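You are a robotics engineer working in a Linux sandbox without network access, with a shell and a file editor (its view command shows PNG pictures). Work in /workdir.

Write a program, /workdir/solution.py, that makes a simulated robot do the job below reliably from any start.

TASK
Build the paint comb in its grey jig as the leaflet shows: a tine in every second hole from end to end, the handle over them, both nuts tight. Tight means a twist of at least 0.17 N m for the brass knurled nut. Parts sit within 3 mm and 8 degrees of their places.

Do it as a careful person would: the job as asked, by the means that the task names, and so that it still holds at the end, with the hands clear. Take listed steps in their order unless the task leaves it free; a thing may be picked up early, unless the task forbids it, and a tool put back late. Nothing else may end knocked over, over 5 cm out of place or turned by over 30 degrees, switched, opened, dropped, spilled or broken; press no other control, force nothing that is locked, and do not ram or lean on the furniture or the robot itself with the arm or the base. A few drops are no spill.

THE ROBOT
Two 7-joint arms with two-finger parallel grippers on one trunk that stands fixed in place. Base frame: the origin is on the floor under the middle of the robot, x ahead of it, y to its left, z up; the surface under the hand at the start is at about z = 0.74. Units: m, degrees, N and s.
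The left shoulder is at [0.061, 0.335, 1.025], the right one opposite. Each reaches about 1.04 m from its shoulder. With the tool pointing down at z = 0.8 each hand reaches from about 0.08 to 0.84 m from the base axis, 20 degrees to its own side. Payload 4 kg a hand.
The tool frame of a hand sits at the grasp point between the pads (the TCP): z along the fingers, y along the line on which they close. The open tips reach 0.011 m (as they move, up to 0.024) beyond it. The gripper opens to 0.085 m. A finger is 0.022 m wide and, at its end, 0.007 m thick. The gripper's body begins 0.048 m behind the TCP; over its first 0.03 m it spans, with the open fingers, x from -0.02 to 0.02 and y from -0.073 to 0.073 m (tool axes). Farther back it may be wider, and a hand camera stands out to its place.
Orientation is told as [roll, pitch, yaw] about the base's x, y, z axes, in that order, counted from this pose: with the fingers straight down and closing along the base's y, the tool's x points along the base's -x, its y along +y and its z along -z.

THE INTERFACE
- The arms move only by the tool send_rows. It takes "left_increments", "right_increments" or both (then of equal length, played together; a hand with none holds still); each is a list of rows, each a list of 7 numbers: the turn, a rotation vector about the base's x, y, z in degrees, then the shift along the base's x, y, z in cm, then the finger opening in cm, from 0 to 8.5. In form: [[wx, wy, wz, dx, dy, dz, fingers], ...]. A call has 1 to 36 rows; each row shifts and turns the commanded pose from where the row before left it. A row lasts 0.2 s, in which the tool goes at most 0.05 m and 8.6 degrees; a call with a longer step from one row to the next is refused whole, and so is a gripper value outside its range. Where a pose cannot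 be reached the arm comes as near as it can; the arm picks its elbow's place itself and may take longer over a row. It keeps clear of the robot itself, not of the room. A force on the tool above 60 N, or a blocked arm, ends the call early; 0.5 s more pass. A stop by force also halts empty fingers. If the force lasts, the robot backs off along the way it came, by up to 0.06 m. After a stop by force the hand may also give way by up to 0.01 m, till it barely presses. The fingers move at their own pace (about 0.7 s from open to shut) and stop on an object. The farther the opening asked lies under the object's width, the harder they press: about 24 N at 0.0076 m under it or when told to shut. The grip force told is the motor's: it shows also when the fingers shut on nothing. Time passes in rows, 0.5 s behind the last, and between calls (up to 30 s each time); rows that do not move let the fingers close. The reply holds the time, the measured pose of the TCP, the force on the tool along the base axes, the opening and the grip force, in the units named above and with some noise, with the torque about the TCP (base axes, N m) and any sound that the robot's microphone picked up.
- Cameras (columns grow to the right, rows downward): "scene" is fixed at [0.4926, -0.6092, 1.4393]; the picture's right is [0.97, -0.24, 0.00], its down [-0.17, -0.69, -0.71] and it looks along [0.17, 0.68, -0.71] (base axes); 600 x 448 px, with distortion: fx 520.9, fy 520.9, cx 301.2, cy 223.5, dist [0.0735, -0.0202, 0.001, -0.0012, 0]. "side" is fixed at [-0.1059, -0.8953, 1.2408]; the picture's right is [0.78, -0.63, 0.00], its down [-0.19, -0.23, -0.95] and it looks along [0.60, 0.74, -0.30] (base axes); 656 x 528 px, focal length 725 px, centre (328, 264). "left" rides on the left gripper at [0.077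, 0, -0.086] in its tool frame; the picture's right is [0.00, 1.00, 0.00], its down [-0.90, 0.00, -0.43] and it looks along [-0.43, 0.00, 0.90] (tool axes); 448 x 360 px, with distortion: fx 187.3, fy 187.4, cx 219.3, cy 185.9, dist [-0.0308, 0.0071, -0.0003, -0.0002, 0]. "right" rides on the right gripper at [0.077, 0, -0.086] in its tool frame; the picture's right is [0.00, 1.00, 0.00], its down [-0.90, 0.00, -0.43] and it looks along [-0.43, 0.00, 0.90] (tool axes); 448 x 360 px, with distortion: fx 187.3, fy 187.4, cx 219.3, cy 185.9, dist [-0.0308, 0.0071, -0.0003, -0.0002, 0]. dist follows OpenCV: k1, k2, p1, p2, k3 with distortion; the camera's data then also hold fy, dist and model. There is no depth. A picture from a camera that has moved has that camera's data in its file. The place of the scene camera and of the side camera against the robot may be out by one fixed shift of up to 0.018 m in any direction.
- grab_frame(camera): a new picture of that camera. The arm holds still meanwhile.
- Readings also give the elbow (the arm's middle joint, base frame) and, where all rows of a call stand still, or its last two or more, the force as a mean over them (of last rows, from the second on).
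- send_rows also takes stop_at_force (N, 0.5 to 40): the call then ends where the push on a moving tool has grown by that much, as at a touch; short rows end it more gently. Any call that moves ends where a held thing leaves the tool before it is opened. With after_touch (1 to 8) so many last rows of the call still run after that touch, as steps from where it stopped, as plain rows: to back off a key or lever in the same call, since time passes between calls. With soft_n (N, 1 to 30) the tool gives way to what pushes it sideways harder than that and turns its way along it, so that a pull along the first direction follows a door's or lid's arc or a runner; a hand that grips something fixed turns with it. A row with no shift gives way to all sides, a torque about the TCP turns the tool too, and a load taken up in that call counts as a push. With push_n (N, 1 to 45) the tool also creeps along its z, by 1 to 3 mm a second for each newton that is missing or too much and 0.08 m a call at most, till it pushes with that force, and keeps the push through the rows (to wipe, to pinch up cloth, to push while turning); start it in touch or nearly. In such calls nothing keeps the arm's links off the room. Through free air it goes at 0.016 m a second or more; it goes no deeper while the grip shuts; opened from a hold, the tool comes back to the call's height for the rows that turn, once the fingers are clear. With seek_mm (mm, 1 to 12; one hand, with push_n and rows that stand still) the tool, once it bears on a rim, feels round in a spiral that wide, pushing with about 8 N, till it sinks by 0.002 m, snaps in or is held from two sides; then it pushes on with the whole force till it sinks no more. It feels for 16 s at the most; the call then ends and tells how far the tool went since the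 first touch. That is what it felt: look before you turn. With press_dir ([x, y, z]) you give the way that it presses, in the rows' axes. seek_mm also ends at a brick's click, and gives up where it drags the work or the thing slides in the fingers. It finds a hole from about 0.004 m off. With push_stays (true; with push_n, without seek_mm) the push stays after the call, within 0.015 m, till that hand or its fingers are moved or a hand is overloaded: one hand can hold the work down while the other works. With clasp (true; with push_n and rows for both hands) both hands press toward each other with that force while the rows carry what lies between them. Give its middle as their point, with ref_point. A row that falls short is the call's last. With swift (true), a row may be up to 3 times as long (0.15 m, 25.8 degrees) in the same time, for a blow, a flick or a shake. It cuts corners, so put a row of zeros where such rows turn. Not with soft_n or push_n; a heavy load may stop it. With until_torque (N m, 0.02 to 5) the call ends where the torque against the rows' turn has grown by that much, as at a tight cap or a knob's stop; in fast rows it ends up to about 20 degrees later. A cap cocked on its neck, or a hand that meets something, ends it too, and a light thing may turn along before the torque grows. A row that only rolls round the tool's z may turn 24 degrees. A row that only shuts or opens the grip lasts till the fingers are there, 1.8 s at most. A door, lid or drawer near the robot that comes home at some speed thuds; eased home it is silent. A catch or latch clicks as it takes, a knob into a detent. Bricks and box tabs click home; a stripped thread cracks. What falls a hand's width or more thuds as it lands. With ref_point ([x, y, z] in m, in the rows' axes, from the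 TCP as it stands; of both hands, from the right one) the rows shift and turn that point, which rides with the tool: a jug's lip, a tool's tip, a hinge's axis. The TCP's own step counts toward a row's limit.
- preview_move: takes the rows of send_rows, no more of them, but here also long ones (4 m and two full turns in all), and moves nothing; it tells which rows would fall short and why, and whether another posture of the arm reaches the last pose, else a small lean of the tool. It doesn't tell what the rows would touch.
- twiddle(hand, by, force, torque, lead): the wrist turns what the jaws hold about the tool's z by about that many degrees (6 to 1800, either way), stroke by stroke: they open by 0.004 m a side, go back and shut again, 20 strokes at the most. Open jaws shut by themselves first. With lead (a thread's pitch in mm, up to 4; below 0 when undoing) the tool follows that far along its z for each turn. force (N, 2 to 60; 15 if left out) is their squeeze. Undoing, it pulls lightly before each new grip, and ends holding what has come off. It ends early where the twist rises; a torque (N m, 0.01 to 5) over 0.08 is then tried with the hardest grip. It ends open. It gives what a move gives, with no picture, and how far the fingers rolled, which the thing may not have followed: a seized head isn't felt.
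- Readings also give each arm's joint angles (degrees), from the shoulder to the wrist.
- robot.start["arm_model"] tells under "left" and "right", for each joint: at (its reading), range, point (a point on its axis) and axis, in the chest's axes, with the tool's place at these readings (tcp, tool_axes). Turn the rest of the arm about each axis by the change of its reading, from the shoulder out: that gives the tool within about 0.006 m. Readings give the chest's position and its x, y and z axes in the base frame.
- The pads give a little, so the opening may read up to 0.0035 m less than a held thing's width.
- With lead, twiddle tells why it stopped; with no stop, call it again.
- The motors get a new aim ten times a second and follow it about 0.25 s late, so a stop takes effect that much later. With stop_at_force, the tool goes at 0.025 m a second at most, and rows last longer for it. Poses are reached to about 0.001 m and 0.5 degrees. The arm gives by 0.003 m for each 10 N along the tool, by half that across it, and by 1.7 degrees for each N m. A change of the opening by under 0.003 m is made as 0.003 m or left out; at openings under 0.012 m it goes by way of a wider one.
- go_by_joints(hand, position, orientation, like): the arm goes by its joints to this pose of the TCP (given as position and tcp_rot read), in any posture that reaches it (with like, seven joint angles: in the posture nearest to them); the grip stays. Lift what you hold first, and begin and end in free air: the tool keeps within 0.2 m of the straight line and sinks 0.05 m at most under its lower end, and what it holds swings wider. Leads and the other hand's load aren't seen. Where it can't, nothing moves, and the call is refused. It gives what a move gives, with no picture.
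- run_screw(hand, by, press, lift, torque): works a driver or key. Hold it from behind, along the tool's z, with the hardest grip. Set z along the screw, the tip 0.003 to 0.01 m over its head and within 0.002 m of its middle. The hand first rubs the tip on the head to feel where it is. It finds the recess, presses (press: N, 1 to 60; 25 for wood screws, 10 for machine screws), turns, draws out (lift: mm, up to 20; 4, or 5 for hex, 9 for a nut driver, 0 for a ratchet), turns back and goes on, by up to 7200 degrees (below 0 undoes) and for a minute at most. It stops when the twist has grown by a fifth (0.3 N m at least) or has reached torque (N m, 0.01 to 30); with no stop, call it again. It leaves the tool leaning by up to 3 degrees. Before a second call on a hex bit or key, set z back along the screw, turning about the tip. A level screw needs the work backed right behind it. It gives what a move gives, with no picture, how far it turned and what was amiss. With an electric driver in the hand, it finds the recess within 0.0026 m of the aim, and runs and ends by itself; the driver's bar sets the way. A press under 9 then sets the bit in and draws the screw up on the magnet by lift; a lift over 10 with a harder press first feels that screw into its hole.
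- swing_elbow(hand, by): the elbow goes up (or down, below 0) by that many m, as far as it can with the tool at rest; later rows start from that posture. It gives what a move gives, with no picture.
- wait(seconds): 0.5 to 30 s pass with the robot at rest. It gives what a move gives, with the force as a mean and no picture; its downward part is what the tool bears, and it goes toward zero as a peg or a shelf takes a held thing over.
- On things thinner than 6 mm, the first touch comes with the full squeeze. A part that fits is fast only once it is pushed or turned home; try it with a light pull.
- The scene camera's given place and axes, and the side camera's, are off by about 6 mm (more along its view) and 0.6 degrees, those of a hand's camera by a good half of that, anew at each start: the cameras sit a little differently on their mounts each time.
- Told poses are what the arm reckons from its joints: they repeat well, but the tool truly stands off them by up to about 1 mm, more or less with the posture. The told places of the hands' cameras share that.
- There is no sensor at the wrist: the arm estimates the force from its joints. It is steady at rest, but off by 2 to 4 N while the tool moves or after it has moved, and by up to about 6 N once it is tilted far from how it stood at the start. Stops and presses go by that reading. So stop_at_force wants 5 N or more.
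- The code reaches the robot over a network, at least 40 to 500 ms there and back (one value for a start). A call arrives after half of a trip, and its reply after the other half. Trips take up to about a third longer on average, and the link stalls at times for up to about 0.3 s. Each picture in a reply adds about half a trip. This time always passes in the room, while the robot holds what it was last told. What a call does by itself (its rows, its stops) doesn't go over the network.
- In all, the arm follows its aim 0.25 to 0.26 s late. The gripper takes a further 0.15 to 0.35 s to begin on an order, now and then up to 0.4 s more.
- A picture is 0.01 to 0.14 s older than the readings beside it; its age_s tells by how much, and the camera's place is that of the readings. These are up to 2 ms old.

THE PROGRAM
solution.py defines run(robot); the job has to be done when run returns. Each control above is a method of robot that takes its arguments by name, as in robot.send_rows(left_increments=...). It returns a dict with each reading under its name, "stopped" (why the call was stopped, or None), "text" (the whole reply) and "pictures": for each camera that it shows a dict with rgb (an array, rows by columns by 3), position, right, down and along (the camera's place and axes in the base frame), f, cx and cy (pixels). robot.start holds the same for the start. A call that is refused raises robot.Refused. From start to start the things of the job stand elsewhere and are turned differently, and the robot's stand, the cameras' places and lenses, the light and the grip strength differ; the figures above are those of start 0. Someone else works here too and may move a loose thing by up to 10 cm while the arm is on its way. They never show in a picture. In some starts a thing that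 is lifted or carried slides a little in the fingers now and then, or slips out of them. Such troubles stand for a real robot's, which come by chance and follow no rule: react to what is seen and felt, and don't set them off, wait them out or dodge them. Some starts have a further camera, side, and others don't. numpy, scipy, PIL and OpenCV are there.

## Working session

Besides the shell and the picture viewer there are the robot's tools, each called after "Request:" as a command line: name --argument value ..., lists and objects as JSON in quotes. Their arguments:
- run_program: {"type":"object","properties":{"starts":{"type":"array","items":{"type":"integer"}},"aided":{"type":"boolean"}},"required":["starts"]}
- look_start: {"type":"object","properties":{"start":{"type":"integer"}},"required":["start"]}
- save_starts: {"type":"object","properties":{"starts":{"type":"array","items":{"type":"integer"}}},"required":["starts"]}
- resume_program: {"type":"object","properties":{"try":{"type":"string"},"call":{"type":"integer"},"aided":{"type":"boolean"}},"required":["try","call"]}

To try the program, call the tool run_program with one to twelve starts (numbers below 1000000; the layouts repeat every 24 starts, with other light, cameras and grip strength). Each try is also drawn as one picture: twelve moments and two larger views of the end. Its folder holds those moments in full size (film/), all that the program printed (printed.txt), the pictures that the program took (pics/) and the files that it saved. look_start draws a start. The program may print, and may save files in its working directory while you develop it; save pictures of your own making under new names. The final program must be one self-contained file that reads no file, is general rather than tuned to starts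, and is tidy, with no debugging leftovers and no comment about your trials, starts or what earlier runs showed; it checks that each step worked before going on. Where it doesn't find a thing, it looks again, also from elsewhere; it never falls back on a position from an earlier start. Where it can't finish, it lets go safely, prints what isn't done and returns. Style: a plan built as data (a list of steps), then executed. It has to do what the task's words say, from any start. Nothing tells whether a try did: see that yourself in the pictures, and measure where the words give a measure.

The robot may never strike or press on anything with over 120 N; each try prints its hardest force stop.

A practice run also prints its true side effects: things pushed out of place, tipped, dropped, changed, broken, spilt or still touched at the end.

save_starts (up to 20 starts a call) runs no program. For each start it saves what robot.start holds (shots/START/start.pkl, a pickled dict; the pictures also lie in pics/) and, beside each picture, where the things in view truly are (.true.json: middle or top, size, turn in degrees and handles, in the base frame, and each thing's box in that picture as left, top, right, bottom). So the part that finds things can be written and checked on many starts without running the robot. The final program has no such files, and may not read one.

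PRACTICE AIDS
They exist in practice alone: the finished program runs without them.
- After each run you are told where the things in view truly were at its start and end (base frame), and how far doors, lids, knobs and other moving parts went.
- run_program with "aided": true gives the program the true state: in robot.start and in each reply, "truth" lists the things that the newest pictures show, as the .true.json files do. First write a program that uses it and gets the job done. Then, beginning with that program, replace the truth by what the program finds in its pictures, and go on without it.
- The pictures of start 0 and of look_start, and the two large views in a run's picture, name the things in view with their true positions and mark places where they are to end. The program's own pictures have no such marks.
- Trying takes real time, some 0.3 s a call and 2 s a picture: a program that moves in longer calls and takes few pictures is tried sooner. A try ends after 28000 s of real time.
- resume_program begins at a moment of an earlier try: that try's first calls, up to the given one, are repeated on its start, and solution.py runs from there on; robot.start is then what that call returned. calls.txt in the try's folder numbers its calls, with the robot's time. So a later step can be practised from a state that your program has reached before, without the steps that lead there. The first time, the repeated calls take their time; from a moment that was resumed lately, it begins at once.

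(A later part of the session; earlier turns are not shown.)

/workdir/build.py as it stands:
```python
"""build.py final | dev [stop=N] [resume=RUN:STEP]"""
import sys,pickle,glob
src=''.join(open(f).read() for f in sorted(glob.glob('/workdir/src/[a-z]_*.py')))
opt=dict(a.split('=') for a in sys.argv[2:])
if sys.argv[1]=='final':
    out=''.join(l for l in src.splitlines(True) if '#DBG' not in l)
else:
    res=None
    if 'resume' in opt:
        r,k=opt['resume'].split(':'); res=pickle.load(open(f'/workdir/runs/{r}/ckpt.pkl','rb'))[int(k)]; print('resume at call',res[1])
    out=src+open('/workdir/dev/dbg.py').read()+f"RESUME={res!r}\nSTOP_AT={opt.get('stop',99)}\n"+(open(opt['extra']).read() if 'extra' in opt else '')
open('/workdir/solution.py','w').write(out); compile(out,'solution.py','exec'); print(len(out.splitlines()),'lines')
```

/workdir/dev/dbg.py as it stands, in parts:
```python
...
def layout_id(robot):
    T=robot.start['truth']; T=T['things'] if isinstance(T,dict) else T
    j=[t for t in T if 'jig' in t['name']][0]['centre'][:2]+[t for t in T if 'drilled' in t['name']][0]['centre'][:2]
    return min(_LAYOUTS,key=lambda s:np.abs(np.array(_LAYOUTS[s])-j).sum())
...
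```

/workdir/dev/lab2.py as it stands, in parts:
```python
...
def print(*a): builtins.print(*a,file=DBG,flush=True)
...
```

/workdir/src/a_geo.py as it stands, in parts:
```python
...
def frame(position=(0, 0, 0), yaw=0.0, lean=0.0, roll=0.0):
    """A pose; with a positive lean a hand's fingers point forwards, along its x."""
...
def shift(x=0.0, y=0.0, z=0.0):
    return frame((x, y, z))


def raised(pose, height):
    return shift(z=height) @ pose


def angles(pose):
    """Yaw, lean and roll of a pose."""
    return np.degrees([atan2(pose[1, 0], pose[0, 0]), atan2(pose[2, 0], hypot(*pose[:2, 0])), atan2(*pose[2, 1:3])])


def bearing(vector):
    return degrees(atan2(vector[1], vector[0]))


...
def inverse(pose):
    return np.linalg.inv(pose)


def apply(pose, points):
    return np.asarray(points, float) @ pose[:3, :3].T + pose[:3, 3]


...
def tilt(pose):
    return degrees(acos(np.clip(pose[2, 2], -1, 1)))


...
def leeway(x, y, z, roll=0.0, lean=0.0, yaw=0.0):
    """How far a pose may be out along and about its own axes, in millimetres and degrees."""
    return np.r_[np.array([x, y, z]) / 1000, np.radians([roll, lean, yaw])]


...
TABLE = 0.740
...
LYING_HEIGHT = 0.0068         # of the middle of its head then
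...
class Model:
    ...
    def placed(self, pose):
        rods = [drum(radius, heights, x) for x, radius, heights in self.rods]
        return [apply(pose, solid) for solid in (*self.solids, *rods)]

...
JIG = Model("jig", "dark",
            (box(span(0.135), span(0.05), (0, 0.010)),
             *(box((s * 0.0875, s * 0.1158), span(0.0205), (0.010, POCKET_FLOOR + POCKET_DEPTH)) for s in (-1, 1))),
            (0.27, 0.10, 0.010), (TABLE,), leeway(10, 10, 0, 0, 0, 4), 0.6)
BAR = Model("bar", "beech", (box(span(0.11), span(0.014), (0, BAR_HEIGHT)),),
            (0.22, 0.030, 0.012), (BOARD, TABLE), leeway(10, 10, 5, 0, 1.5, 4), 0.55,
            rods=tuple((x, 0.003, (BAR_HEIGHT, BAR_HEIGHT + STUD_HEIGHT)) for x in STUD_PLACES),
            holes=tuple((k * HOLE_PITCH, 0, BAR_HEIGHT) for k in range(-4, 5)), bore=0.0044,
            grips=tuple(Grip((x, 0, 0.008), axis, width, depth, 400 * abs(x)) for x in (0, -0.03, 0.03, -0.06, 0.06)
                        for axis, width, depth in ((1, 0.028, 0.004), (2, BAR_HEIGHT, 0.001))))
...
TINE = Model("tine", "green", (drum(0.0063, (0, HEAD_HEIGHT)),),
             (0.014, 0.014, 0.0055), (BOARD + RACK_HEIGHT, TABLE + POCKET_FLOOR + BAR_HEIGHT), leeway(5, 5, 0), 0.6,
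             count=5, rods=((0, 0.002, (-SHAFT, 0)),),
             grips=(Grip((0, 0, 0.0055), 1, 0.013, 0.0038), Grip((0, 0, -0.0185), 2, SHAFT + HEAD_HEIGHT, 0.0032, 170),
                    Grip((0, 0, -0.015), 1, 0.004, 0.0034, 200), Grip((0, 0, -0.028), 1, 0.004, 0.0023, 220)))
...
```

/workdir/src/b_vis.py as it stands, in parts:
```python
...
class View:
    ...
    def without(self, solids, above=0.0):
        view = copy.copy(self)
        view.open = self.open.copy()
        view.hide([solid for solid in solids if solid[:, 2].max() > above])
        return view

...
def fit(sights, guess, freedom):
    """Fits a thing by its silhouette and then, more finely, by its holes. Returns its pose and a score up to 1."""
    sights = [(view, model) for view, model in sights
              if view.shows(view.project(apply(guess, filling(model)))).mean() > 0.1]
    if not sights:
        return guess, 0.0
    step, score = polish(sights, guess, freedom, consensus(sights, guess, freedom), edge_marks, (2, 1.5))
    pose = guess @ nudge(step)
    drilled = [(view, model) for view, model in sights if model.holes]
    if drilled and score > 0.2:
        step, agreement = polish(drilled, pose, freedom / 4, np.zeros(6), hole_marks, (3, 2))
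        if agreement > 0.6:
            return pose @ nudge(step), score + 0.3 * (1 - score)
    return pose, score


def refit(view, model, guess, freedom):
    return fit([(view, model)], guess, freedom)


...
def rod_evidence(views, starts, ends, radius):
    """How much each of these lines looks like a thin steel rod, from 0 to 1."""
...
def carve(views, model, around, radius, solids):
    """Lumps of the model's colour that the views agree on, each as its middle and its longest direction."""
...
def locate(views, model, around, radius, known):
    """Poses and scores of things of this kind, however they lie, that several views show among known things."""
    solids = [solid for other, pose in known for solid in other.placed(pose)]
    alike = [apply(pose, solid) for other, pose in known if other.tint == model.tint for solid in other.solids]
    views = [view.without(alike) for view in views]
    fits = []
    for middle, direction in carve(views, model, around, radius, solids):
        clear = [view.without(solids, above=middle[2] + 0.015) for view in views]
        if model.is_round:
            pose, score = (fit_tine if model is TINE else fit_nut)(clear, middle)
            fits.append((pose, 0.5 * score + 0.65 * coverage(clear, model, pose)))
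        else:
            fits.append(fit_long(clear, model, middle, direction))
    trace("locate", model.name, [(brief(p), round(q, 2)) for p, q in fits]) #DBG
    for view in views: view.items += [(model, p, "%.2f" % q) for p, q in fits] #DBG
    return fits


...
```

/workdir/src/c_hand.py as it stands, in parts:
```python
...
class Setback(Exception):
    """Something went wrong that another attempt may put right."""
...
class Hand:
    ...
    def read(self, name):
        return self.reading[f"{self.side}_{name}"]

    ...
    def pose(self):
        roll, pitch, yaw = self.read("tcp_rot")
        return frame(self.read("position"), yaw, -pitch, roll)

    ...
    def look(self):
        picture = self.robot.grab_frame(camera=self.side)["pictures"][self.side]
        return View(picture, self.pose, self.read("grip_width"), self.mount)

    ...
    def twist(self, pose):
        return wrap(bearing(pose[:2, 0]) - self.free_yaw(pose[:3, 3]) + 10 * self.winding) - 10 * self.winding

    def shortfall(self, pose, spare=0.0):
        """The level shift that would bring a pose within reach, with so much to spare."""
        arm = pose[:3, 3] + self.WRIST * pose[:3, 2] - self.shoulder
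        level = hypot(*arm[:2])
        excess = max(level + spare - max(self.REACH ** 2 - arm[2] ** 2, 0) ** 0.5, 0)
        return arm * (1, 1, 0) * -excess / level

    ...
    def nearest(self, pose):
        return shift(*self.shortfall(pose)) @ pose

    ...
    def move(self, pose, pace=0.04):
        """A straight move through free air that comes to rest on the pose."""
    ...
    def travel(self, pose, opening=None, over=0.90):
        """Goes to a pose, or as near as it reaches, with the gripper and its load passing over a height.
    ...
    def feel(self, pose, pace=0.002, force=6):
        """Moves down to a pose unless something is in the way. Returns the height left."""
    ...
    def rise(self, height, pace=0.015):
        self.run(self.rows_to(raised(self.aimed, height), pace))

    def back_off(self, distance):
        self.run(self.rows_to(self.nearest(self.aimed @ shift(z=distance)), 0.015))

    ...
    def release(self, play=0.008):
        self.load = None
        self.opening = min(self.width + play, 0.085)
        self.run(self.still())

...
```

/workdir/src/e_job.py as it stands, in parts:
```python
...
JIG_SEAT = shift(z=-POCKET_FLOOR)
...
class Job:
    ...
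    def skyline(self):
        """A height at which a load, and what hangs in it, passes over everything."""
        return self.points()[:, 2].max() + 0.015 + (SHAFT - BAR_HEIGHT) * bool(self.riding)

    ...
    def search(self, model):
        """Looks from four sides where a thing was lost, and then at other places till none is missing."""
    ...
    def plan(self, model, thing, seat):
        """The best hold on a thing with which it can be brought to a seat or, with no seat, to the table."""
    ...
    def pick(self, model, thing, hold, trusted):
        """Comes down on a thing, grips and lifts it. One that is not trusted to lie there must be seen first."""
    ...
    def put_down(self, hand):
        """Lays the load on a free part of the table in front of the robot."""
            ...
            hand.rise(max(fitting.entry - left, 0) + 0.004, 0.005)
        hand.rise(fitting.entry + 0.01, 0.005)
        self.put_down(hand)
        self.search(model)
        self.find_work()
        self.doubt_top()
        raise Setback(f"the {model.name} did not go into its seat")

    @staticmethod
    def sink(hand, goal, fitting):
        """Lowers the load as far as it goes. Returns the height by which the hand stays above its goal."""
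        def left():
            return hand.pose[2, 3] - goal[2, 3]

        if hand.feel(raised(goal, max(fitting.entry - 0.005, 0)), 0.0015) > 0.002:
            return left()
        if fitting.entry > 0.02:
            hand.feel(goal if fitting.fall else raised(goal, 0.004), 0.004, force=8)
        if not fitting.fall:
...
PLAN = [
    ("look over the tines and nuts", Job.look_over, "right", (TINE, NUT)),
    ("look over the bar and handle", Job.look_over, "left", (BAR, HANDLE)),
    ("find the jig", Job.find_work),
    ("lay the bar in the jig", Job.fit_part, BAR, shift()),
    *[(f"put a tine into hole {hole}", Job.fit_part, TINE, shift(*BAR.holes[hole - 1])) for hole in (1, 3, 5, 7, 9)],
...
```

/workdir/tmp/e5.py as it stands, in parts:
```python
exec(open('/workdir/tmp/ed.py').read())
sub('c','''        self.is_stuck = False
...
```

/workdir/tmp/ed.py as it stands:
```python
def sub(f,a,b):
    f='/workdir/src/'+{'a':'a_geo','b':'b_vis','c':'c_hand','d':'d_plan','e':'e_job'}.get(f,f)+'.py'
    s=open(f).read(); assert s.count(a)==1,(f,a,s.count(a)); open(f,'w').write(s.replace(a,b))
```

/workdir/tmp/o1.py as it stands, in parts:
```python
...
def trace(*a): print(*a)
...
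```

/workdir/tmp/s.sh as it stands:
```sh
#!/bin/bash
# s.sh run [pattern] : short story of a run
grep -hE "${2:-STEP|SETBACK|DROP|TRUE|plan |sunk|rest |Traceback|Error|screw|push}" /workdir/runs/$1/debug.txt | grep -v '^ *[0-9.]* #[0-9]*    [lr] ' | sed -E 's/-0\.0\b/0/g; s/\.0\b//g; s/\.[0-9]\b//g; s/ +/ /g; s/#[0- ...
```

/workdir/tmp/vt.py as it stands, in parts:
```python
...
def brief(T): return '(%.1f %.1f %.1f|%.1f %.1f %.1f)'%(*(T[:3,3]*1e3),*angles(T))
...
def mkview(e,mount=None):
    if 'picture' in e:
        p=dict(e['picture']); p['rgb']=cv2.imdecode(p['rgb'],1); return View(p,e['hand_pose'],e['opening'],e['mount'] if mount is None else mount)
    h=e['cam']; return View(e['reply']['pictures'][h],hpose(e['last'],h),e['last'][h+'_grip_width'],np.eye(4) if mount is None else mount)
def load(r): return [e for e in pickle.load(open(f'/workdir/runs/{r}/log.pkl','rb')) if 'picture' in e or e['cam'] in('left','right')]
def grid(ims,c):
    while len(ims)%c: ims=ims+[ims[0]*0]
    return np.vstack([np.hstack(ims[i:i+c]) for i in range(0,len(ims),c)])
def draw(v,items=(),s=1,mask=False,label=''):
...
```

```bash
cd /workdir; cat > dev/burylab.py <<'EOF'

# ---- lab: a tine is hidden under the bar, or the bar is cocked behind the job's back
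def _rng(job): return np.random.default_rng(int(job.robot.start['pictures']['scene']['rgb'].astype(int).sum())%99991)
_B=dict(stage=0)
def bury(job):
    rng=_rng(job)
    if _B['stage']==0:
        if not job.hand.load:
            if TINE in job.lost: job.search(TINE)
            lying=[p for p in job.loose[TINE] if tilt(p)>60]
            thing=(lying or job.loose[TINE])[0]
            hold=job.plan(TINE,thing,None); job.pick(TINE,thing,hold,True)
            if not lying or tilt(hold.pose)>20: job.put_down(hold.hand); raise Setback('lab: laid down')
        hand=job.hand; cur=hand.pose@hand.held
        back=np.sign(job.work[0,1]) if abs(job.work[0,1])>.3 else rng.choice([-1,1])
        spot=apply(job.work,(rng.uniform(-.025,.025),back*rng.uniform(.002,.012),0)); spot[2]=TABLE+.010+LYING_HEIGHT+.001
        opts=[]
        for t in (0,180):
            R=frame(yaw=angles(job.work)[0]+t+rng.uniform(-15,15)-bearing(cur[:2,2]))@cur
            R=shift(*(spot-apply(R,TINE.middle)))@R; opts.append(R@inverse(hand.held))
        P=min(opts,key=lambda P:abs(hand.twist(P))+3000*np.linalg.norm(hand.shortfall(P)))
        hand.travel(raised(P,.07),over=job.skyline()); hand.feel(hand.nearest(P),.004); hand.rise(.001); hand.release(); hand.rise(.09)
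        _B['stage']=1; trace('BURIED',brief(inverse(job.work)@P@hand.held))
def cock(job):
    rng=_rng(job); saved=list(job.fitted); job.fitted=[]; job.riding=len(saved)-1
    try:
        thing=job.work.copy(); job.loose[BAR]=[thing]
        hold=job.plan(BAR,thing,None); job.pick(BAR,thing,hold,True); hand=hold.hand
        s=rng.choice([-1,1]); opts=[job.work@frame((0,-s*.0105,.007),roll=-s*26)@inverse(hand.held) for s in (-1,1)]
        P=min(opts,key=lambda P:np.linalg.norm(hand.shortfall(P))+rng.uniform(0,.001))
        hand.move(raised(P,.02)); hand.feel(P,.002); hand.release(); hand.back_off(.06)
    except Setback as e: trace('LAB',e)
    finally:
        trace('COCKED'); job.fitted=saved; job.riding=0; job.lost.clear(); job.loose[BAR]=[]
_run3=run
def run(robot):
    mode=LABMODE[layout_of(robot)]
    if mode=='bury': PLAN[:]=PLAN[:3]+[('bury',bury)]+PLAN[3:10]
    else: PLAN[:]=PLAN[:4+mode]+[('cock',cock)]+PLAN[4+mode:10]
    _run3(robot)
def layout_of(robot): return layout_id(robot)
LABMODE={0:'bury',2:'bury',12:'bury',13:'bury',4:'bury',6:2,9:5,16:3}
ATTEMPTS=12
EOF
python build.py dev extra=dev/burylab.py
```

```text
2037 lines
```

Request:
run_program --starts '[0,2,12,13,4,6,9,16]' --aided true

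```text
start 0: the program ran to its end; ended at 883 s after 511 calls; force stops 0; side effects: none; picture: runs/068_start0/film.png
truly, at the start (base frame, m): grey comb jig middle [0.628, 0.05, 0.77], turned -90.0 degrees; drilled comb bar middle [0.578, 0.228, 0.772], turned -173.0 degrees; green-headed tine middle [0.527, -0.183, 0.78], turned -94.0 degrees; green-headed tine middle [0.577, -0.187, 0.78], turned -94.0 degrees; green-headed tine middle [0.627, -0.191, 0.78], turned -94.0 degrees; green-headed tine middle [0.676, -0.195, 0.78], turned -94.0 degrees; green-headed tine middle [0.726, -0.199, 0.78], turned -94.0 degrees; teal comb handle middle [0.678, 0.375, 0.768], turned -156.0 degrees; brass knurled nut middle [0.57, -0.277, 0.754], turned -94.0 degrees; brass knurled nut middle [0.681, -0.244, 0.754], turned 54.0 degrees; comb tine board middle [0.623, -0.236, 0.769], turned -94.0 degrees; comb bar board middle [0.594, 0.316, 0.744], turned -88.0 degrees
truly, at the end (base frame, m): grey comb jig middle [0.628, 0.05, 0.77], turned -90.0 degrees; drilled comb bar middle [0.628, 0.05, 0.815], turned 90.0 degrees; green-headed tine middle [0.628, 0.051, 0.789], turned -164.0 degrees; green-headed tine middle [0.628, 0.12, 0.789], turned 12.0 degrees; green-headed tine middle [0.623, 0.066, 0.756], turned 6.0 degrees; green-headed tine middle [0.628, 0.085, 0.789], turned -163.0 degrees; green-headed tine middle [0.628, 0.015, 0.789], turned 132.0 degrees; teal comb handle middle [0.678, 0.375, 0.768], turned -156.0 degrees; brass knurled nut middle [0.569, -0.277, 0.754], turned -94.0 degrees; brass knurled nut middle [0.68, -0.244, 0.754], turned 54.0 degrees; comb bar board middle [0.594, 0.316, 0.744], turned -88.0 degrees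; comb tine board middle [0.623, -0.236, 0.769], turned -94.0 degrees
bury: lab: laid down
put a tine into hole 9: the fingers did not shut on the tine
put a tine into hole 9: the fingers did not shut on the tine
put a tine into hole 9: the fingers did not shut on the tine
put a tine into hole 9: the fingers did not shut on the tine
put a tine into hole 9: the fingers did not shut on the tine
put a tine into hole 9: no tine was found
put a tine into hole 9: the fingers did not shut on the tine
put a tine into hole 9: the fingers did not shut on the tine
put a tine into hole 9: the fingers did not shut on the tine
put a tine into hole 9: the fingers did not shut on the tine
put a tine into hole 9: the fingers did not shut on the tine
put a tine into hole 9: no tine was found
Not done: put a tine into hole 9; set the handle over the tines

start 2: the program ran to its end; ended at 1825 s after 1017 calls; force stops 0; side effects: none; picture: runs/068_start2/film.png
truly, at the start (base frame, m): grey comb jig middle [0.678, 0.15, 0.77], turned -90.0 degrees; drilled comb bar middle [0.68, 0.403, 0.772], turned -10.0 degrees; green-headed tine middle [0.58, -0.132, 0.78], turned -90.0 degrees; green-headed tine middle [0.63, -0.133, 0.78], turned -90.0 degrees; green-headed tine middle [0.68, -0.133, 0.78], turned -90.0 degrees; green-headed tine middle [0.73, -0.133, 0.78], turned -90.0 degrees; green-headed tine middle [0.78, -0.134, 0.78], turned -90.0 degrees; teal comb handle middle [0.69, 0.54, 0.768], turned 164.0 degrees; brass knurled nut middle [0.629, -0.223, 0.754], turned -90.0 degrees; brass knurled nut middle [0.735, -0.212, 0.754], turned -80.0 degrees; comb tine board middle [0.68, -0.178, 0.769], turned -90.0 degrees; comb bar board middle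 [0.652, 0.437, 0.744], turned -82.0 degrees; comb leaflet middle [0.939, 0.162, 0.873], turned -89.0 degrees
truly, at the end (base frame, m): grey comb jig middle [0.678, 0.15, 0.77], turned -90.0 degrees; drilled comb bar middle [0.678, 0.15, 0.815], turned -90.0 degrees; green-headed tine middle [0.678, 0.114, 0.789], turned -75.0 degrees; green-headed tine middle [0.679, 0.185, 0.789], turned -76.0 degrees; green-headed tine middle [0.679, 0.22, 0.789], turned -135.0 degrees; green-headed tine middle [0.678, 0.15, 0.789], turned -58.0 degrees; green-headed tine middle [0.688, 0.152, 0.756], turned -6.0 degrees; teal comb handle middle [0.69, 0.54, 0.768], turned 164.0 degrees; brass knurled nut middle [0.629, -0.223, 0.754], turned -90.0 degrees; brass knurled nut middle [0.735, -0.212, 0.754], turned -80.0 degrees; comb bar board middle [0.652, 0.437, 0.744], turned -82.0 degrees
bury: lab: laid down
put a tine into hole 9: no hand can get at the tine
put a tine into hole 9: no bar was found
put a tine into hole 9: no bar was found
put a tine into hole 9: no bar was found
put a tine into hole 9: no bar was found
put a tine into hole 9: no bar was found
put a tine into hole 9: no bar was found
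put a tine into hole 9: no bar was found
put a tine into hole 9: no bar was found
put a tine into hole 9: no bar was found
put a tine into hole 9: no bar was found
put a tine into hole 9: no bar was found
Not done: take the bar out of the jig; take the tine out of the jig; put the bar back; put the tine back; put the tine back; put the tine back; put the tine back; put a tine into hole 9; set the handle over the tines

start 12: the program ran to its end; ended at 1830 s after 999 calls; force stops 0; side effects: none; picture: runs/068_start12/film.png
truly, at the start (base frame, m): grey comb jig middle [0.628, 0.1, 0.77], turned -90.0 degrees; drilled comb bar middle [0.578, 0.334, 0.772], turned 28.0 degrees; green-headed tine middle [0.528, -0.155, 0.78], turned -90.0 degrees; green-headed tine middle [0.578, -0.155, 0.78], turned -90.0 degrees; green-headed tine middle [0.628, -0.155, 0.78], turned -90.0 degrees; green-headed tine middle [0.678, -0.155, 0.78], turned -90.0 degrees; green-headed tine middle [0.728, -0.155, 0.78], turned -90.0 degrees; teal comb handle middle [0.578, 0.521, 0.768], turned -93.0 degrees; brass knurled nut middle [0.584, -0.118, 0.754], turned 169.0 degrees; brass knurled nut middle [0.672, -0.119, 0.754], turned -174.0 degrees; comb tine board middle [0.628, -0.2, 0.769], turned -90.0 degrees
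truly, at the end (base frame, m): grey comb jig middle [0.628, 0.1, 0.77], turned -90.0 degrees; drilled comb bar middle [0.628, 0.1, 0.815], turned -90.0 degrees; green-headed tine middle [0.628, 0.065, 0.789], turned -52.0 degrees; green-headed tine middle [0.628, 0.134, 0.789], turned -72.0 degrees; green-headed tine middle [0.636, 0.134, 0.756], turned 1.0 degrees; green-headed tine middle [0.628, 0.169, 0.789], turned -134.0 degrees; green-headed tine middle [0.628, 0.099, 0.789], turned -76.0 degrees; teal comb handle middle [0.578, 0.521, 0.768], turned -93.0 degrees; brass knurled nut middle [0.584, -0.118, 0.754], turned 170.0 degrees; brass knurled nut middle [0.672, -0.119, 0.754], turned -174.0 degrees; comb bar board middle [0.624, 0.403, 0.744], turned -86.0 degrees
bury: lab: laid down
put a tine into hole 9: no hand can get at the tine
put a tine into hole 9: no bar was found
put a tine into hole 9: no bar was found
put a tine into hole 9: no bar was found
put a tine into hole 9: no bar was found
put a tine into hole 9: no bar was found
put a tine into hole 9: no bar was found
put a tine into hole 9: no bar was found
put a tine into hole 9: no bar was found
put a tine into hole 9: no bar was found
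put a tine into hole 9: no bar was found
put a tine into hole 9: no bar was found
Not done: take the bar out of the jig; take the tine out of the jig; put the bar back; put the tine back; put the tine back; put the tine back; put the tine back; put a tine into hole 9; set the handle over the tines

start 13: the program ran to its end; ended at 791 s after 477 calls; force stops 0; side effects: none; picture: runs/068_start13/film.png
truly, at the start (base frame, m): grey comb jig middle [0.628, 0.05, 0.77], turned -90.0 degrees; drilled comb bar middle [0.567, 0.324, 0.772], turned 9.0 degrees; green-headed tine middle [0.529, -0.191, 0.78], turned -92.0 degrees; green-headed tine middle [0.579, -0.192, 0.78], turned -92.0 degrees; green-headed tine middle [0.629, -0.194, 0.78], turned -92.0 degrees; green-headed tine middle [0.679, -0.196, 0.78], turned -92.0 degrees; green-headed tine middle [0.729, -0.197, 0.78], turned -92.0 degrees; teal comb handle middle [0.622, 0.434, 0.771], turned -13.0 degrees; brass knurled nut middle [0.576, -0.282, 0.754], turned -92.0 degrees; brass knurled nut middle [0.674, -0.245, 0.754], turned -113.0 degrees; comb tine board middle [0.628, -0.239, 0.769], turned -92.0 degrees
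truly, at the end (base frame, m): grey comb jig middle [0.628, 0.05, 0.77], turned -90.0 degrees; drilled comb bar middle [0.628, 0.05, 0.815], turned -90.0 degrees; green-headed tine middle [0.628, 0.05, 0.789], turned -74.0 degrees; green-headed tine middle [0.628, 0.12, 0.789], turned 43.0 degrees; green-headed tine middle [0.627, -0.02, 0.789], turned 11.0 degrees; green-headed tine middle [0.629, 0.085, 0.789], turned -75.0 degrees; green-headed tine middle [0.628, 0.015, 0.789], turned -73.0 degrees; teal comb handle middle [0.628, 0.05, 0.83], turned -91.0 degrees; brass knurled nut middle [0.576, -0.282, 0.754], turned -92.0 degrees; brass knurled nut middle [0.674, -0.246, 0.754], turned -113.0 degrees; comb bar board middle [0.628, 0.35, 0.744], turned -90.0 degrees; comb tine board middle [0.627, -0.239, 0.769], turned -92.0 degrees
bury: lab: laid down
put a tine into hole 1: the tine slipped out of the fingers
put a tine into hole 1: the fingers did not shut on the tine
put a tine into hole 1: the fingers did not shut on the tine
put a tine into hole 1: the fingers did not shut on the tine
put a tine into hole 1: no hand can get at the tine
put a tine into hole 1: the bar was laid aside
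put a tine into hole 1: the tine was laid aside
put a tine into hole 1: the tine had to be drawn into the open
put a tine into hole 1: the tine was laid down for a better grip
put a tine into hole 9: the tine is not seen in its seat
set the handle over the tines: the fingers did not shut on the handle
The comb is built.

start 4: the program ran to its end; ended at 1120 s after 555 calls; force stops 0; side effects: none; picture: runs/068_start4/film.png
truly, at the start (base frame, m): grey comb jig middle [0.728, 0.1, 0.77], turned -90.0 degrees; drilled comb bar middle [0.736, 0.282, 0.754], turned 180.0 degrees; green-headed tine middle [0.622, -0.172, 0.78], turned -94.0 degrees; green-headed tine middle [0.672, -0.176, 0.78], turned -94.0 degrees; green-headed tine middle [0.722, -0.18, 0.78], turned -94.0 degrees; green-headed tine middle [0.772, -0.183, 0.78], turned -94.0 degrees; green-headed tine middle [0.822, -0.187, 0.78], turned -94.0 degrees; teal comb handle middle [0.682, 0.517, 0.771], turned -39.0 degrees; brass knurled nut middle [0.666, -0.266, 0.754], turned -94.0 degrees; brass knurled nut middle [0.765, -0.273, 0.754], turned -94.0 degrees; comb tine board middle [0.719, -0.224, 0.769], turned -94.0 degrees
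truly, at the end (base frame, m): grey comb jig middle [0.729, 0.101, 0.77], turned -91.0 degrees; drilled comb bar middle [0.697, 0.098, 0.795], turned 68.0 degrees; green-headed tine middle [0.649, -0.097, 0.745], turned 91.0 degrees; green-headed tine middle [0.724, 0.13, 0.782], turned -13.0 degrees; green-headed tine middle [0.737, 0.161, 0.791], turned -14.0 degrees; green-headed tine middle [0.712, 0.099, 0.774], turned 57.0 degrees; green-headed tine middle [0.721, 0.152, 0.756], turned -110.0 degrees; teal comb handle middle [0.682, 0.517, 0.771], turned -39.0 degrees; brass knurled nut middle [0.666, -0.266, 0.754], turned -94.0 degrees; brass knurled nut middle [0.765, -0.273, 0.754], turned -94.0 degrees; comb bar board middle [0.707, 0.443, 0.744], turned -95.0 degrees
bury: lab: laid down
lay the bar in the jig: the bar was laid down for a better grip
put a tine into hole 9: the tine had to be drawn into the open
put a tine into hole 9: the tine had to be drawn into the open
put a tine into hole 9: the tine slipped out of the fingers
put a tine into hole 9: the left arm was stopped: stopped in row 1 (left hand): the held thing left the tool; the commanded pose is now the measured one
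put a tine into hole 9: the tine slipped out of the fingers
put a tine into hole 9: the tine was laid down for a better grip
put a tine into hole 9: the tine slipped out of the fingers
put a tine into hole 9: the tine slipped out of the fingers
put a tine into hole 9: the tine was laid down for a better grip
put a tine into hole 9: the tine slipped out of the fingers
put a tine into hole 9: the tine was laid down for a better grip
put a tine into hole 9: the tine slipped out of the fingers
Not done: put a tine into hole 9; set the handle over the tines

start 6: the program ran to its end; ended at 329 s after 221 calls; force stops 0; side effects: none; picture: runs/068_start6/film.png
truly, at the start (base frame, m): grey comb jig middle [0.629, 0.077, 0.77], turned -148.0 degrees; drilled comb bar middle [0.612, 0.292, 0.772], turned 147.0 degrees; green-headed tine middle [0.528, -0.155, 0.78], turned -90.0 degrees; green-headed tine middle [0.578, -0.155, 0.78], turned -90.0 degrees; green-headed tine middle [0.628, -0.155, 0.78], turned -90.0 degrees; green-headed tine middle [0.678, -0.155, 0.78], turned -90.0 degrees; green-headed tine middle [0.728, -0.155, 0.78], turned -90.0 degrees; teal comb handle middle [0.695, 0.397, 0.768], turned -3.0 degrees; brass knurled nut middle [0.579, -0.108, 0.754], turned -164.0 degrees; brass knurled nut middle [0.678, -0.245, 0.754], turned -90.0 degrees; comb tine board middle [0.628, -0.2, 0.769], turned -90.0 degrees; comb bar board middle [0.605, 0.402, 0.744], turned -93.0 degrees; comb leaflet middle [0.9, 0.093, 0.873], turned -91.0 degrees
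truly, at the end (base frame, m): grey comb jig middle [0.629, 0.077, 0.77], turned -148.0 degrees; drilled comb bar middle [0.629, 0.078, 0.815], turned -148.0 degrees; green-headed tine middle [0.689, 0.114, 0.789], turned -8.0 degrees; green-headed tine middle [0.57, 0.041, 0.789], turned -132.0 degrees; green-headed tine middle [0.599, 0.059, 0.789], turned 175.0 degrees; green-headed tine middle [0.629, 0.078, 0.789], turned -75.0 degrees; green-headed tine middle [0.658, 0.097, 0.789], turned -74.0 degrees; teal comb handle middle [0.629, 0.078, 0.83], turned 31.0 degrees; brass knurled nut middle [0.579, -0.108, 0.754], turned -164.0 degrees; brass knurled nut middle [0.678, -0.245, 0.754], turned -90.0 degrees; comb bar board middle [0.605, 0.402, 0.744], turned -93.0 degrees
The comb is built.

start 9: the program ran to its end; ended at 1748 s after 943 calls; force stops 0; side effects: none; picture: runs/068_start9/film.png
truly, at the start (base frame, m): grey comb jig middle [0.678, 0.25, 0.77], turned -90.0 degrees; drilled comb bar middle [0.65, 0.486, 0.772], turned 0.0 degrees; green-headed tine middle [0.578, -0.005, 0.78], turned -90.0 degrees; green-headed tine middle [0.628, -0.005, 0.78], turned -90.0 degrees; green-headed tine middle [0.678, -0.005, 0.78], turned -90.0 degrees; green-headed tine middle [0.728, -0.005, 0.78], turned -90.0 degrees; green-headed tine middle [0.778, -0.005, 0.78], turned -90.0 degrees; teal comb handle middle [0.681, 0.616, 0.771], turned -169.0 degrees; brass knurled nut middle [0.631, -0.077, 0.754], turned -107.0 degrees; brass knurled nut middle [0.728, -0.095, 0.754], turned -90.0 degrees; comb tine board middle [0.678, -0.05, 0.769], turned -90.0 degrees; comb bar board middle [0.65, 0.536, 0.744], turned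 -90.0 degrees; comb leaflet middle [0.943, 0.25, 0.873], turned -90.0 degrees
truly, at the end (base frame, m): grey comb jig middle [0.678, 0.25, 0.77], turned -90.0 degrees; drilled comb bar middle [0.677, 0.25, 0.815], turned -90.0 degrees; green-headed tine middle [0.677, 0.18, 0.789], turned 127.0 degrees; green-headed tine middle [0.677, 0.285, 0.789], turned -58.0 degrees; green-headed tine middle [0.677, 0.319, 0.789], turned -92.0 degrees; green-headed tine middle [0.677, 0.249, 0.789], turned 18.0 degrees; green-headed tine middle [0.677, 0.215, 0.789], turned -50.0 degrees; teal comb handle middle [0.735, 0.255, 0.76], turned 89.0 degrees; brass knurled nut middle [0.631, -0.077, 0.754], turned -107.0 degrees; brass knurled nut middle [0.728, -0.095, 0.754], turned -90.0 degrees; comb bar board middle [0.65, 0.536, 0.744], turned -90.0 degrees
set the handle over the tines: the handle is not seen in its seat
set the handle over the tines: no hand can get at the handle
set the handle over the tines: no bar was found
set the handle over the tines: no bar was found
set the handle over the tines: no bar was found
set the handle over the tines: no bar was found
set the handle over the tines: no bar was found
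set the handle over the tines: no bar was found
set the handle over the tines: no bar was found
set the handle over the tines: no bar was found
set the handle over the tines: no bar was found
set the handle over the tines: no bar was found
Not done: take the bar out of the jig; take the handle out of the jig; put the bar back; put the tine back; put the tine back; put the tine back; put the tine back; put the tine back; set the handle over the tines

start 16: the program ran to its end; ended at 495 s after 287 calls; force stops 0; side effects: none; picture: runs/068_start16/film.png
truly, at the start (base frame, m): grey comb jig middle [0.628, 0.15, 0.77], turned -90.0 degrees; drilled comb bar middle [0.568, 0.411, 0.772], turned -164.0 degrees; green-headed tine middle [0.531, -0.15, 0.78], turned -88.0 degrees; green-headed tine middle [0.581, -0.148, 0.78], turned -88.0 degrees; green-headed tine middle [0.631, -0.147, 0.78], turned -88.0 degrees; green-headed tine middle [0.681, -0.145, 0.78], turned -88.0 degrees; green-headed tine middle [0.731, -0.144, 0.78], turned -88.0 degrees; teal comb handle middle [0.595, 0.489, 0.771], turned 3.0 degrees; brass knurled nut middle [0.573, -0.189, 0.754], turned 85.0 degrees; brass knurled nut middle [0.676, -0.212, 0.754], turned 8.0 degrees; comb tine board middle [0.632, -0.192, 0.769], turned -88.0 degrees; comb bar board middle [0.598, 0.449, 0.744], turned -87.0 degrees; comb leaflet middle [0.877, 0.163, 0.873], turned -92.0 degrees
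truly, at the end (base frame, m): grey comb jig middle [0.628, 0.15, 0.77], turned -90.0 degrees; drilled comb bar middle [0.629, 0.15, 0.815], turned 90.0 degrees; green-headed tine middle [0.628, 0.081, 0.789], turned -107.0 degrees; green-headed tine middle [0.629, 0.151, 0.789], turned -74.0 degrees; green-headed tine middle [0.629, 0.22, 0.789], turned -147.0 degrees; green-headed tine middle [0.629, 0.185, 0.789], turned -85.0 degrees; green-headed tine middle [0.629, 0.115, 0.789], turned -164.0 degrees; teal comb handle middle [0.629, 0.149, 0.83], turned -90.0 degrees; brass knurled nut middle [0.573, -0.189, 0.754], turned 85.0 degrees; brass knurled nut middle [0.676, -0.213, 0.754], turned 8.0 degrees; comb bar board middle [0.598, 0.449, 0.744], turned -87.0 degrees
put a tine into hole 7: the tine is not seen in its seat
The comb is built.
```

```bash
cd /workdir; for r in 2 12 9; do grep -E "locate bar|   view" runs/068_start$r/debug.txt | sed -E 's/-0\.0\b/0/g; s/ +/ /g' | awk '/view/{v=$NF; next}{print "v" v, $0}' | sed -n 2,4p | cut -c1-260; done
```

```text
v54  313.7 #189 locate bar [((678.6 133.4 791.9|89.8 0.0 0.0), (0.21)), ((878.4 187.7 820.8|105.8 41.6 71.6), (0.07))]
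v58  328.6 #197 locate bar [((678.8 165.3 792.0|-90.1 0.1 0.0), (0.18)), ((879.3 185.3 808.5|-71.1 -36.9 -42.0), (0.06)), ((722.6 190.3 864.4|-123.4 -37.2 145.0), (0.07)), ((653.2 200.4 863.2|-62.3 -43.1 82.5), (0.08))]
v62  346.7 #205 locate bar [((678.7 103.3 792.8|89.9 -0.2 0), (0.22)), ((684.4 107.1 849.0|96.0 -53.6 -88.1), (0.05))]
v54  330.6 #192 locate bar [((628.1 88.1 791.7|-89.9 0.1 0.5), (0.22)), ((849.3 120.9 801.3|89.0 19.3 -0.2), (0.05))]
v58  346.5 #200 locate bar [((627.5 52.2 806.8|-89.9 -0.6 -178.7), (0.24)), ((840.8 113.6 811.4|82.7 8.5 -0.2), (0.03))]
v62  362.4 #208 locate bar [((617.5 118.3 787.0|-97.0 -9.6 -125.8), (0.13)), ((833.5 127.2 813.9|88.7 19.0 -132.0), (0.05)), ((671.5 124.6 735.6|115.9 44.8 -132.3), (0.06))]
v60  349.5 #211 locate bar [((677.8 250.0 792.3|90.0 -0.1 0.0), (0.53)), ((886.2 279.6 804.8|43.9 -50.2 47.7), (0.09))]
v64  364.8 #219 locate bar [((677.9 249.8 792.3|90.1 0 0), (0.47)), ((882.1 294.7 818.4|76.4 -7.3 -148.1), (0.04)), ((653.6 204.4 829.3|135.6 63.2 30.6), (0.06))]
v68  382.1 #227 locate bar [((671.1 233.1 813.6|-86.0 -6.0 -163.3), (0.22))]
```

```bash
cd /workdir; cat > tmp/o4.py <<'EOF'
exec(open('/workdir/tmp/vt.py').read())
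ims=[]
for r,k,W in (('068_start2',51,frame((0.678,0.15,0.792),90)),('068_start9',57,frame((0.677,0.25,0.792),90))):
    L=load(r); V=[mkview(e) for e in L[k:k+4]]
    for v in V:
        p,s=refit(v,BAR,W,leeway(3,3,1)); ims.append(draw(v,[(BAR,p,'%.2f'%s)],0.9))
    for v in V: ims.append(cv2.resize(np.dstack([v.tints['beech']*v.open*255]*3).astype(np.uint8),ims[0].shape[1::-1]))
    p,s=fit([(v,BAR) for v in V],W,leeway(3,3,1)); print(brief(p),s)
    ends = np.array([apply(p, [(x, 0, z) for z in heights]) for x, _, heights in BAR.rods]); print(rod_evidence(V,ends[:,0],ends[:,1],0.003))
    print([(np.round(m*1000),d) for m,d in carve(V,BAR,W,0.22,JIG.placed(W@JIG_SEAT))])
cv2.imwrite('tmp/a.png',grid(ims,4))
EOF
python tmp/o4.py
```

```text
(678.7 150.2 791.9|90.0 0.0 0.0) 0.6429795251017645
[0.75 0.8 ]
[(array([678., 142., 786.]), array([ 0.02,  1.  , -0.02])), (array([882., 180., 807.]), array([-0.24,  0.69,  0.68])), (array([634.,  78., 863.]), array([-0.03,  0.87,  0.49]))]
(677.8 249.9 792.3|90.0 0.0 0.0) 0.47580972425512547
[0.89 0.85]
[(array([676., 251., 788.]), array([ 0.01,  1.  , -0.01])), (array([677.,  40., 819.]), array([-1.  , -0.02,  0.02])), (array([883., 277., 818.]), array([0.04, 0.96, 0.29])), (array([645., 162., 853.]), array([-0.63,  0.65,  0.41]))]
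```

View /workdir/tmp/a.png

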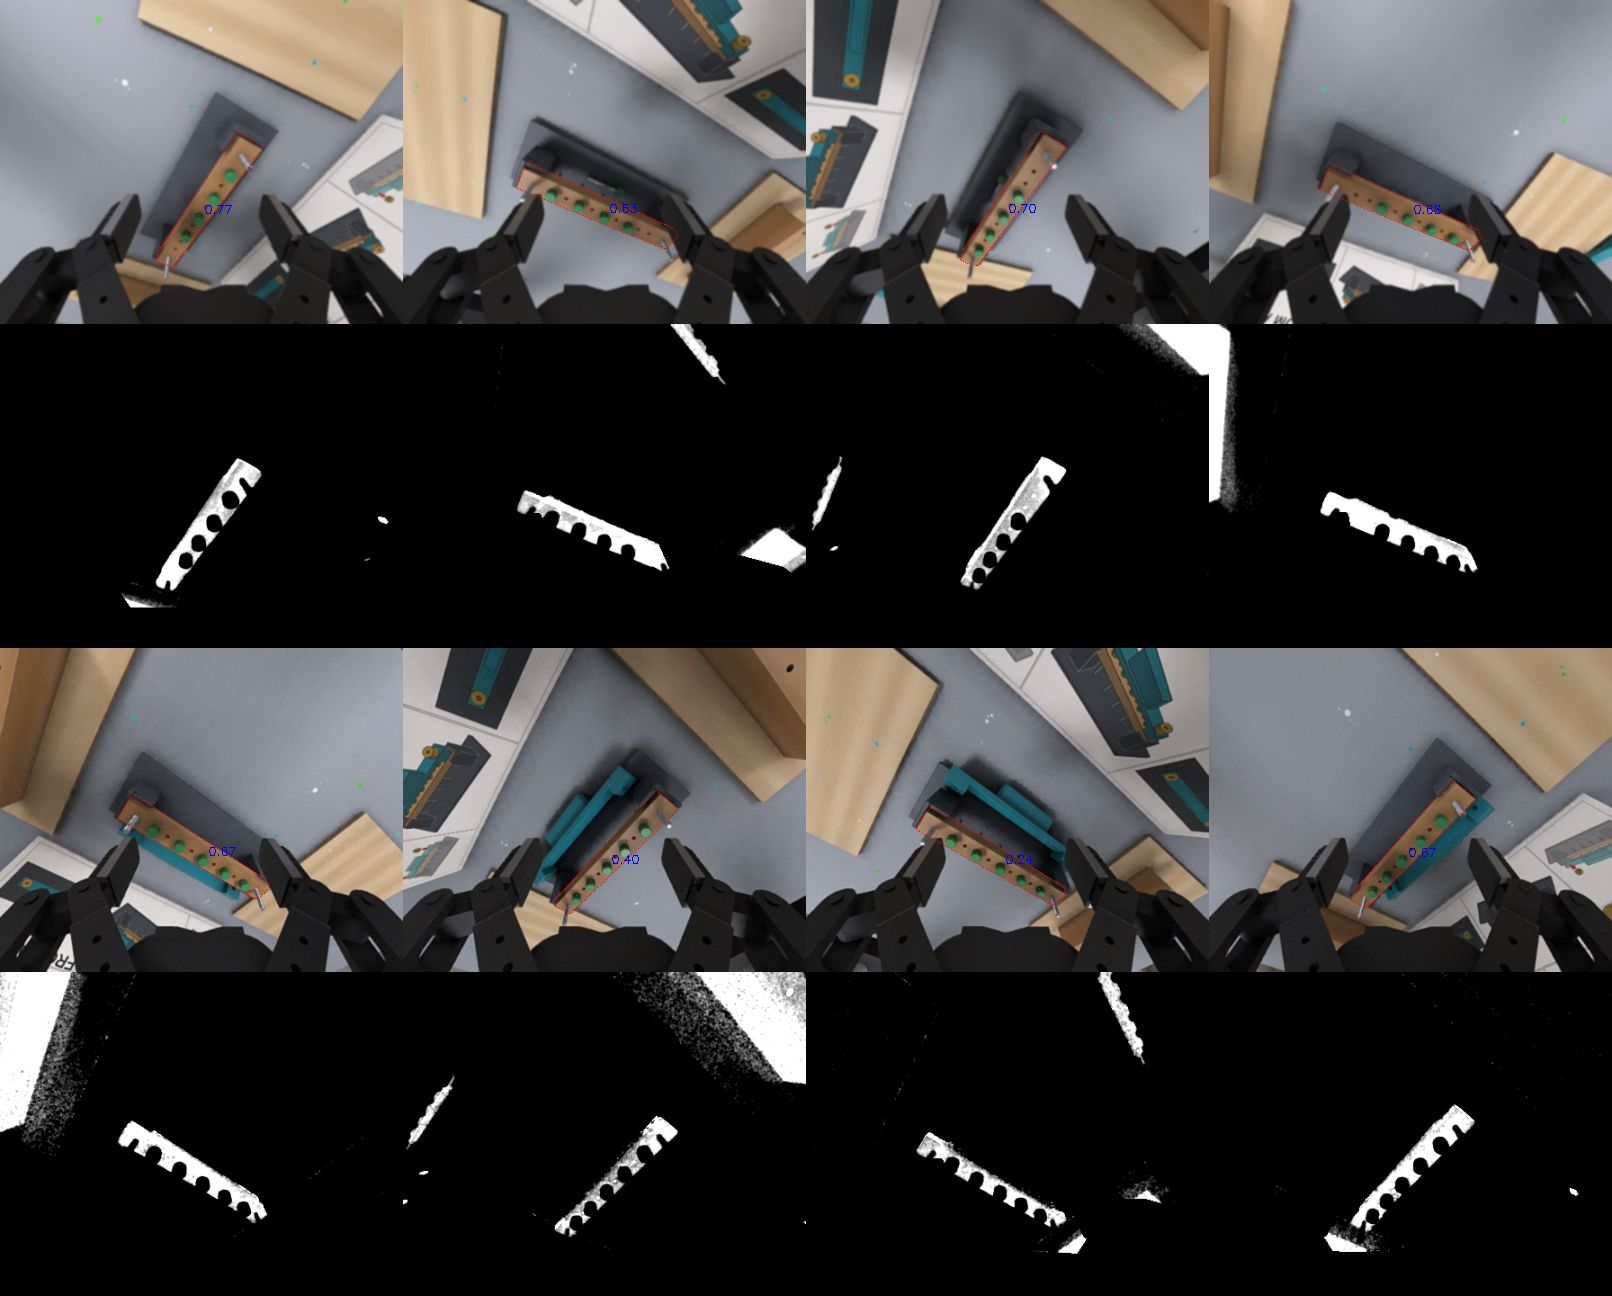

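```bash
cd /workdir; python - <<'EOF'
exec(open('/workdir/tmp/ed.py').read())
sub('b','''    @staticmethod
    def sample(image, pixels):
''','''    def without_heads(self):
        view = copy.copy(self)
        view.open = self.open * (cv2.dilate(self.tints["green"], np.ones((5, 5))) < 0.3)
        return view

    @staticmethod
    def sample(image, pixels):
''')
sub('b','''    sights = [(view, model) for view, model in sights
              if view.shows''','''    sights = [(view.without_heads() if model.name == BAR.name else view, model) for view, model in sights
              if view.shows''')
EOF
cat > tmp/o4.py <<'EOF'
exec(open('/workdir/tmp/vt.py').read())
from multiprocessing import Pool
def one(a):
    r,k,W=a
    L=load(r); V=[mkview(e) for e in L[k:k+4]]
    p,s=fit([(v,BAR) for v in V],W,leeway(3,3,1))
    F=locate(V,BAR,W,0.22,[(JIG,W@JIG_SEAT)])
    return r,k,brief(p),round(s,2),[(brief(p),round(float(s),2)) for p,s in F[:1]]
J=[('068_start2',k,frame((0.678,0.15,0.792),90)) for k in (51,55,59)]+[('068_start12',k,frame((0.628,0.1,0.792),90)) for k in (51,55,59)]+[('068_start9',k,frame((0.677,0.25,0.792),90)) for k in (57,61,65)]+[('065_start1692',45,frame((0.627,0.1,0.792),90))]
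with Pool(8) as p:
    for x in p.map(one,J): print(x)
EOF
python tmp/o4.py
```

```text
('068_start2', 51, '(678.7 149.6 792.2|90.0 0.0 0.0)', np.float64(0.83), [('(678.7 132.2 792.3|89.7 0.0 0.0)', 0.38)])
('068_start2', 55, '(678.8 149.0 792.3|90.0 0.0 0.0)', np.float64(0.57), [('(678.8 165.9 792.1|-90.1 0.1 0.0)', 0.23)])
('068_start2', 59, '(678.7 150.3 792.7|90.0 0.0 0.0)', np.float64(0.58), [('(679.1 151.7 808.6|89.8 -0.8 -177.8)', 0.36)])
('068_start12', 51, '(628.0 99.6 791.7|90.0 0.0 0.0)', np.float64(0.85), [('(627.9 82.2 791.9|-89.8 0.2 -0.0)', 0.37)])
('068_start12', 55, '(627.9 98.8 791.3|90.0 0.0 0.0)', np.float64(0.71), [('(628.0 46.9 791.3|90.0 0.7 0.0)', 0.34)])
('068_start12', 59, '(629.0 99.4 792.2|90.0 0.0 0.0)', np.float64(0.57), [('(628.5 136.9 792.2|-89.4 0.2 0.3)', 0.2)])
('068_start9', 57, '(677.9 249.8 792.0|90.0 0.0 0.0)', np.float64(0.71), [('(677.9 249.8 792.0|89.8 0.1 0.0)', 0.79)])
('068_start9', 61, '(678.0 249.8 792.1|90.0 0.0 0.0)', np.float64(0.68), [('(678.0 249.7 792.1|89.9 -0.1 -0.0)', 0.74)])
('068_start9', 65, '(677.5 249.6 792.5|90.0 0.0 0.0)', np.float64(0.56), [('(677.1 249.8 792.5|-89.6 -0.6 -1.4)', 0.39)])
('065_start1692', 45, '(622.8 101.1 790.4|90.0 0.0 0.0)', np.float64(0.25), [('(616.8 99.2 798.2|-89.7 -0.2 -25.6)', 0.92)])
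```

```bash
cd /workdir; python - <<'EOF'
exec(open('/workdir/tmp/ed.py').read())
sub('b','''    def without_heads(self):
        view = copy.copy(self)
        view.open = self.open * (cv2.dilate(self.tints["green"], np.ones((5, 5))) < 0.3)
        return view
''','''    def of(self, model):
        """The view without the heads of the tines, if these may be sticking in the thing."""
        view = copy.copy(self)
        if model.name == BAR.name:
            view.open = self.open * (cv2.dilate(self.tints["green"], np.ones((5, 5))) < 0.3)
        return view
''')
sub('b','''    sights = [(view.without_heads() if model.name == BAR.name else view, model) for view, model in sights
''','''    sights = [(view.of(model), model) for view, model in sights
''')
sub('b','''    views = [view.without(alike) for view in views]
''','''    views = [view.without(alike).of(model) for view in views]
''')
EOF
python tmp/o4.py; bash tmp/s.sh 068_start0 "STEP 9|SETBACK|plan |sunk|rest |drag|stock|sighted|BURIED" 170 | tail -42
```

```text
('068_start2', 51, '(678.7 149.6 792.2|90.0 0.0 0.0)', np.float64(0.83), [('(678.8 149.7 792.3|-90.3 -0.0 -0.0)', 0.94)])
('068_start2', 55, '(678.8 149.0 792.3|90.0 0.0 0.0)', np.float64(0.57), [('(678.8 166.1 792.1|-90.1 0.1 0.0)', 0.23)])
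('068_start2', 59, '(678.7 150.3 792.7|90.0 0.0 0.0)', np.float64(0.58), [('(678.7 128.0 792.8|89.8 -0.4 -0.0)', 0.21)])
('068_start12', 51, '(628.0 99.6 791.7|90.0 0.0 0.0)', np.float64(0.85), [('(628.1 99.8 791.7|-89.3 0.0 -0.0)', 0.98)])
('068_start12', 55, '(627.9 98.8 791.3|90.0 0.0 0.0)', np.float64(0.71), [('(628.0 47.0 791.3|-90.0 -0.7 -0.0)', 0.34)])
('068_start12', 59, '(629.0 99.4 792.2|90.0 0.0 0.0)', np.float64(0.57), [('(628.5 139.0 792.2|-89.3 0.1 0.3)', 0.2)])
('068_start9', 57, '(677.9 249.8 792.0|90.0 0.0 0.0)', np.float64(0.71), [('(677.9 249.8 792.0|89.8 0.1 0.0)', 0.79)])
('068_start9', 61, '(678.0 249.8 792.1|90.0 0.0 0.0)', np.float64(0.68), [('(678.0 249.7 792.1|89.9 -0.1 -0.0)', 0.74)])
('068_start9', 65, '(677.5 249.6 792.5|90.0 0.0 0.0)', np.float64(0.56), [('(677.1 249.8 792.5|-89.6 -0.6 -1.3)', 0.4)])
('065_start1692', 45, '(622.8 101.1 790.4|90.0 0.0 0.0)', np.float64(0.25), [('(616.9 99.2 798.2|-89.7 -0.2 -25.5)', 0.92)])
 511 stock tine [] 
 527 stock tine [] 
 540 stock tine [] 
 556 stock tine [] 
 569 stock tine [] 
 569 !! no tine was found 
 584 stock tine [(623 43 758|80 90 0)] vague
 596 stock tine [(622 46 755|87 84 0)] 
 596 plan tine (622 46 755|87 84 0) relay 233 (left, (615 64 770|177 -55 0), (0, 0, -0.0185))
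 604 sighted tine (624 43 755|173 34 -83) 1 off (-1 2 -1|0 0 0)
 609 sighted tine (623 43 755|173 34 -83) 0.78 off (0 0 1|0 0 0)
 613 !! the fingers did not shut on the tine 
 632 stock tine [(626 48 755|84 84 0)] 
 632 plan tine (626 48 755|84 84 0) relay 80 (left, (625 42 776|99 0 0))
 637 sighted tine (626 48 755|84 84 0) 0 off (0 0 0|0 0 0)
 641 sighted tine (626 48 755|84 84 0) 0 off (0 0 0|0 0 0)
 645 !! the fingers did not shut on the tine 
 659 stock tine [(627 47 755|100 84 0)] 
 659 plan tine (627 47 755|100 84 0) relay 81 (right, (628 39 777|-94 -5 0))
 671 sighted tine (627 47 755|114 84 -13) 0 off (0 0 0|0 0 0)
 676 sighted tine (627 47 755|114 84 -13) 0 off (0 0 0|0 0 0)
 680 !! the fingers did not shut on the tine 
 694 stock tine [(629 47 758|88 84 0)] 
 694 plan tine (629 47 758|88 84 0) relay 114 (left, (628 43 780|103 -5 0))
 706 sighted tine (629 47 758|100 83 -12) 0 off (0 0 0|0 0 0)
 711 sighted tine (629 47 758|100 83 -12) 0 off (0 0 0|0 0 0)
 716 !! the fingers did not shut on the tine 
 730 stock tine [(627 45 755|88 84 0)] 
 730 plan tine (627 45 755|88 84 0) relay 119 (right, (627 40 776|-77 0 0))
 743 sighted tine (627 45 755|88 84 0) 0 off (0 0 0|0 0 0)
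 748 sighted tine (627 45 755|88 84 0) 0 off (0 0 0|0 0 0)
 752 !! the fingers did not shut on the tine 
 765 stock tine [] 
 778 stock tine [] 
 791 stock tine [] vague
 808 stock tine [] 
 821 stock tine [] vague
 837 stock tine [] 
 851 stock tine [] 
 866 stock tine [] 
 879 stock tine [] 
 879 !! no tine was found 
```

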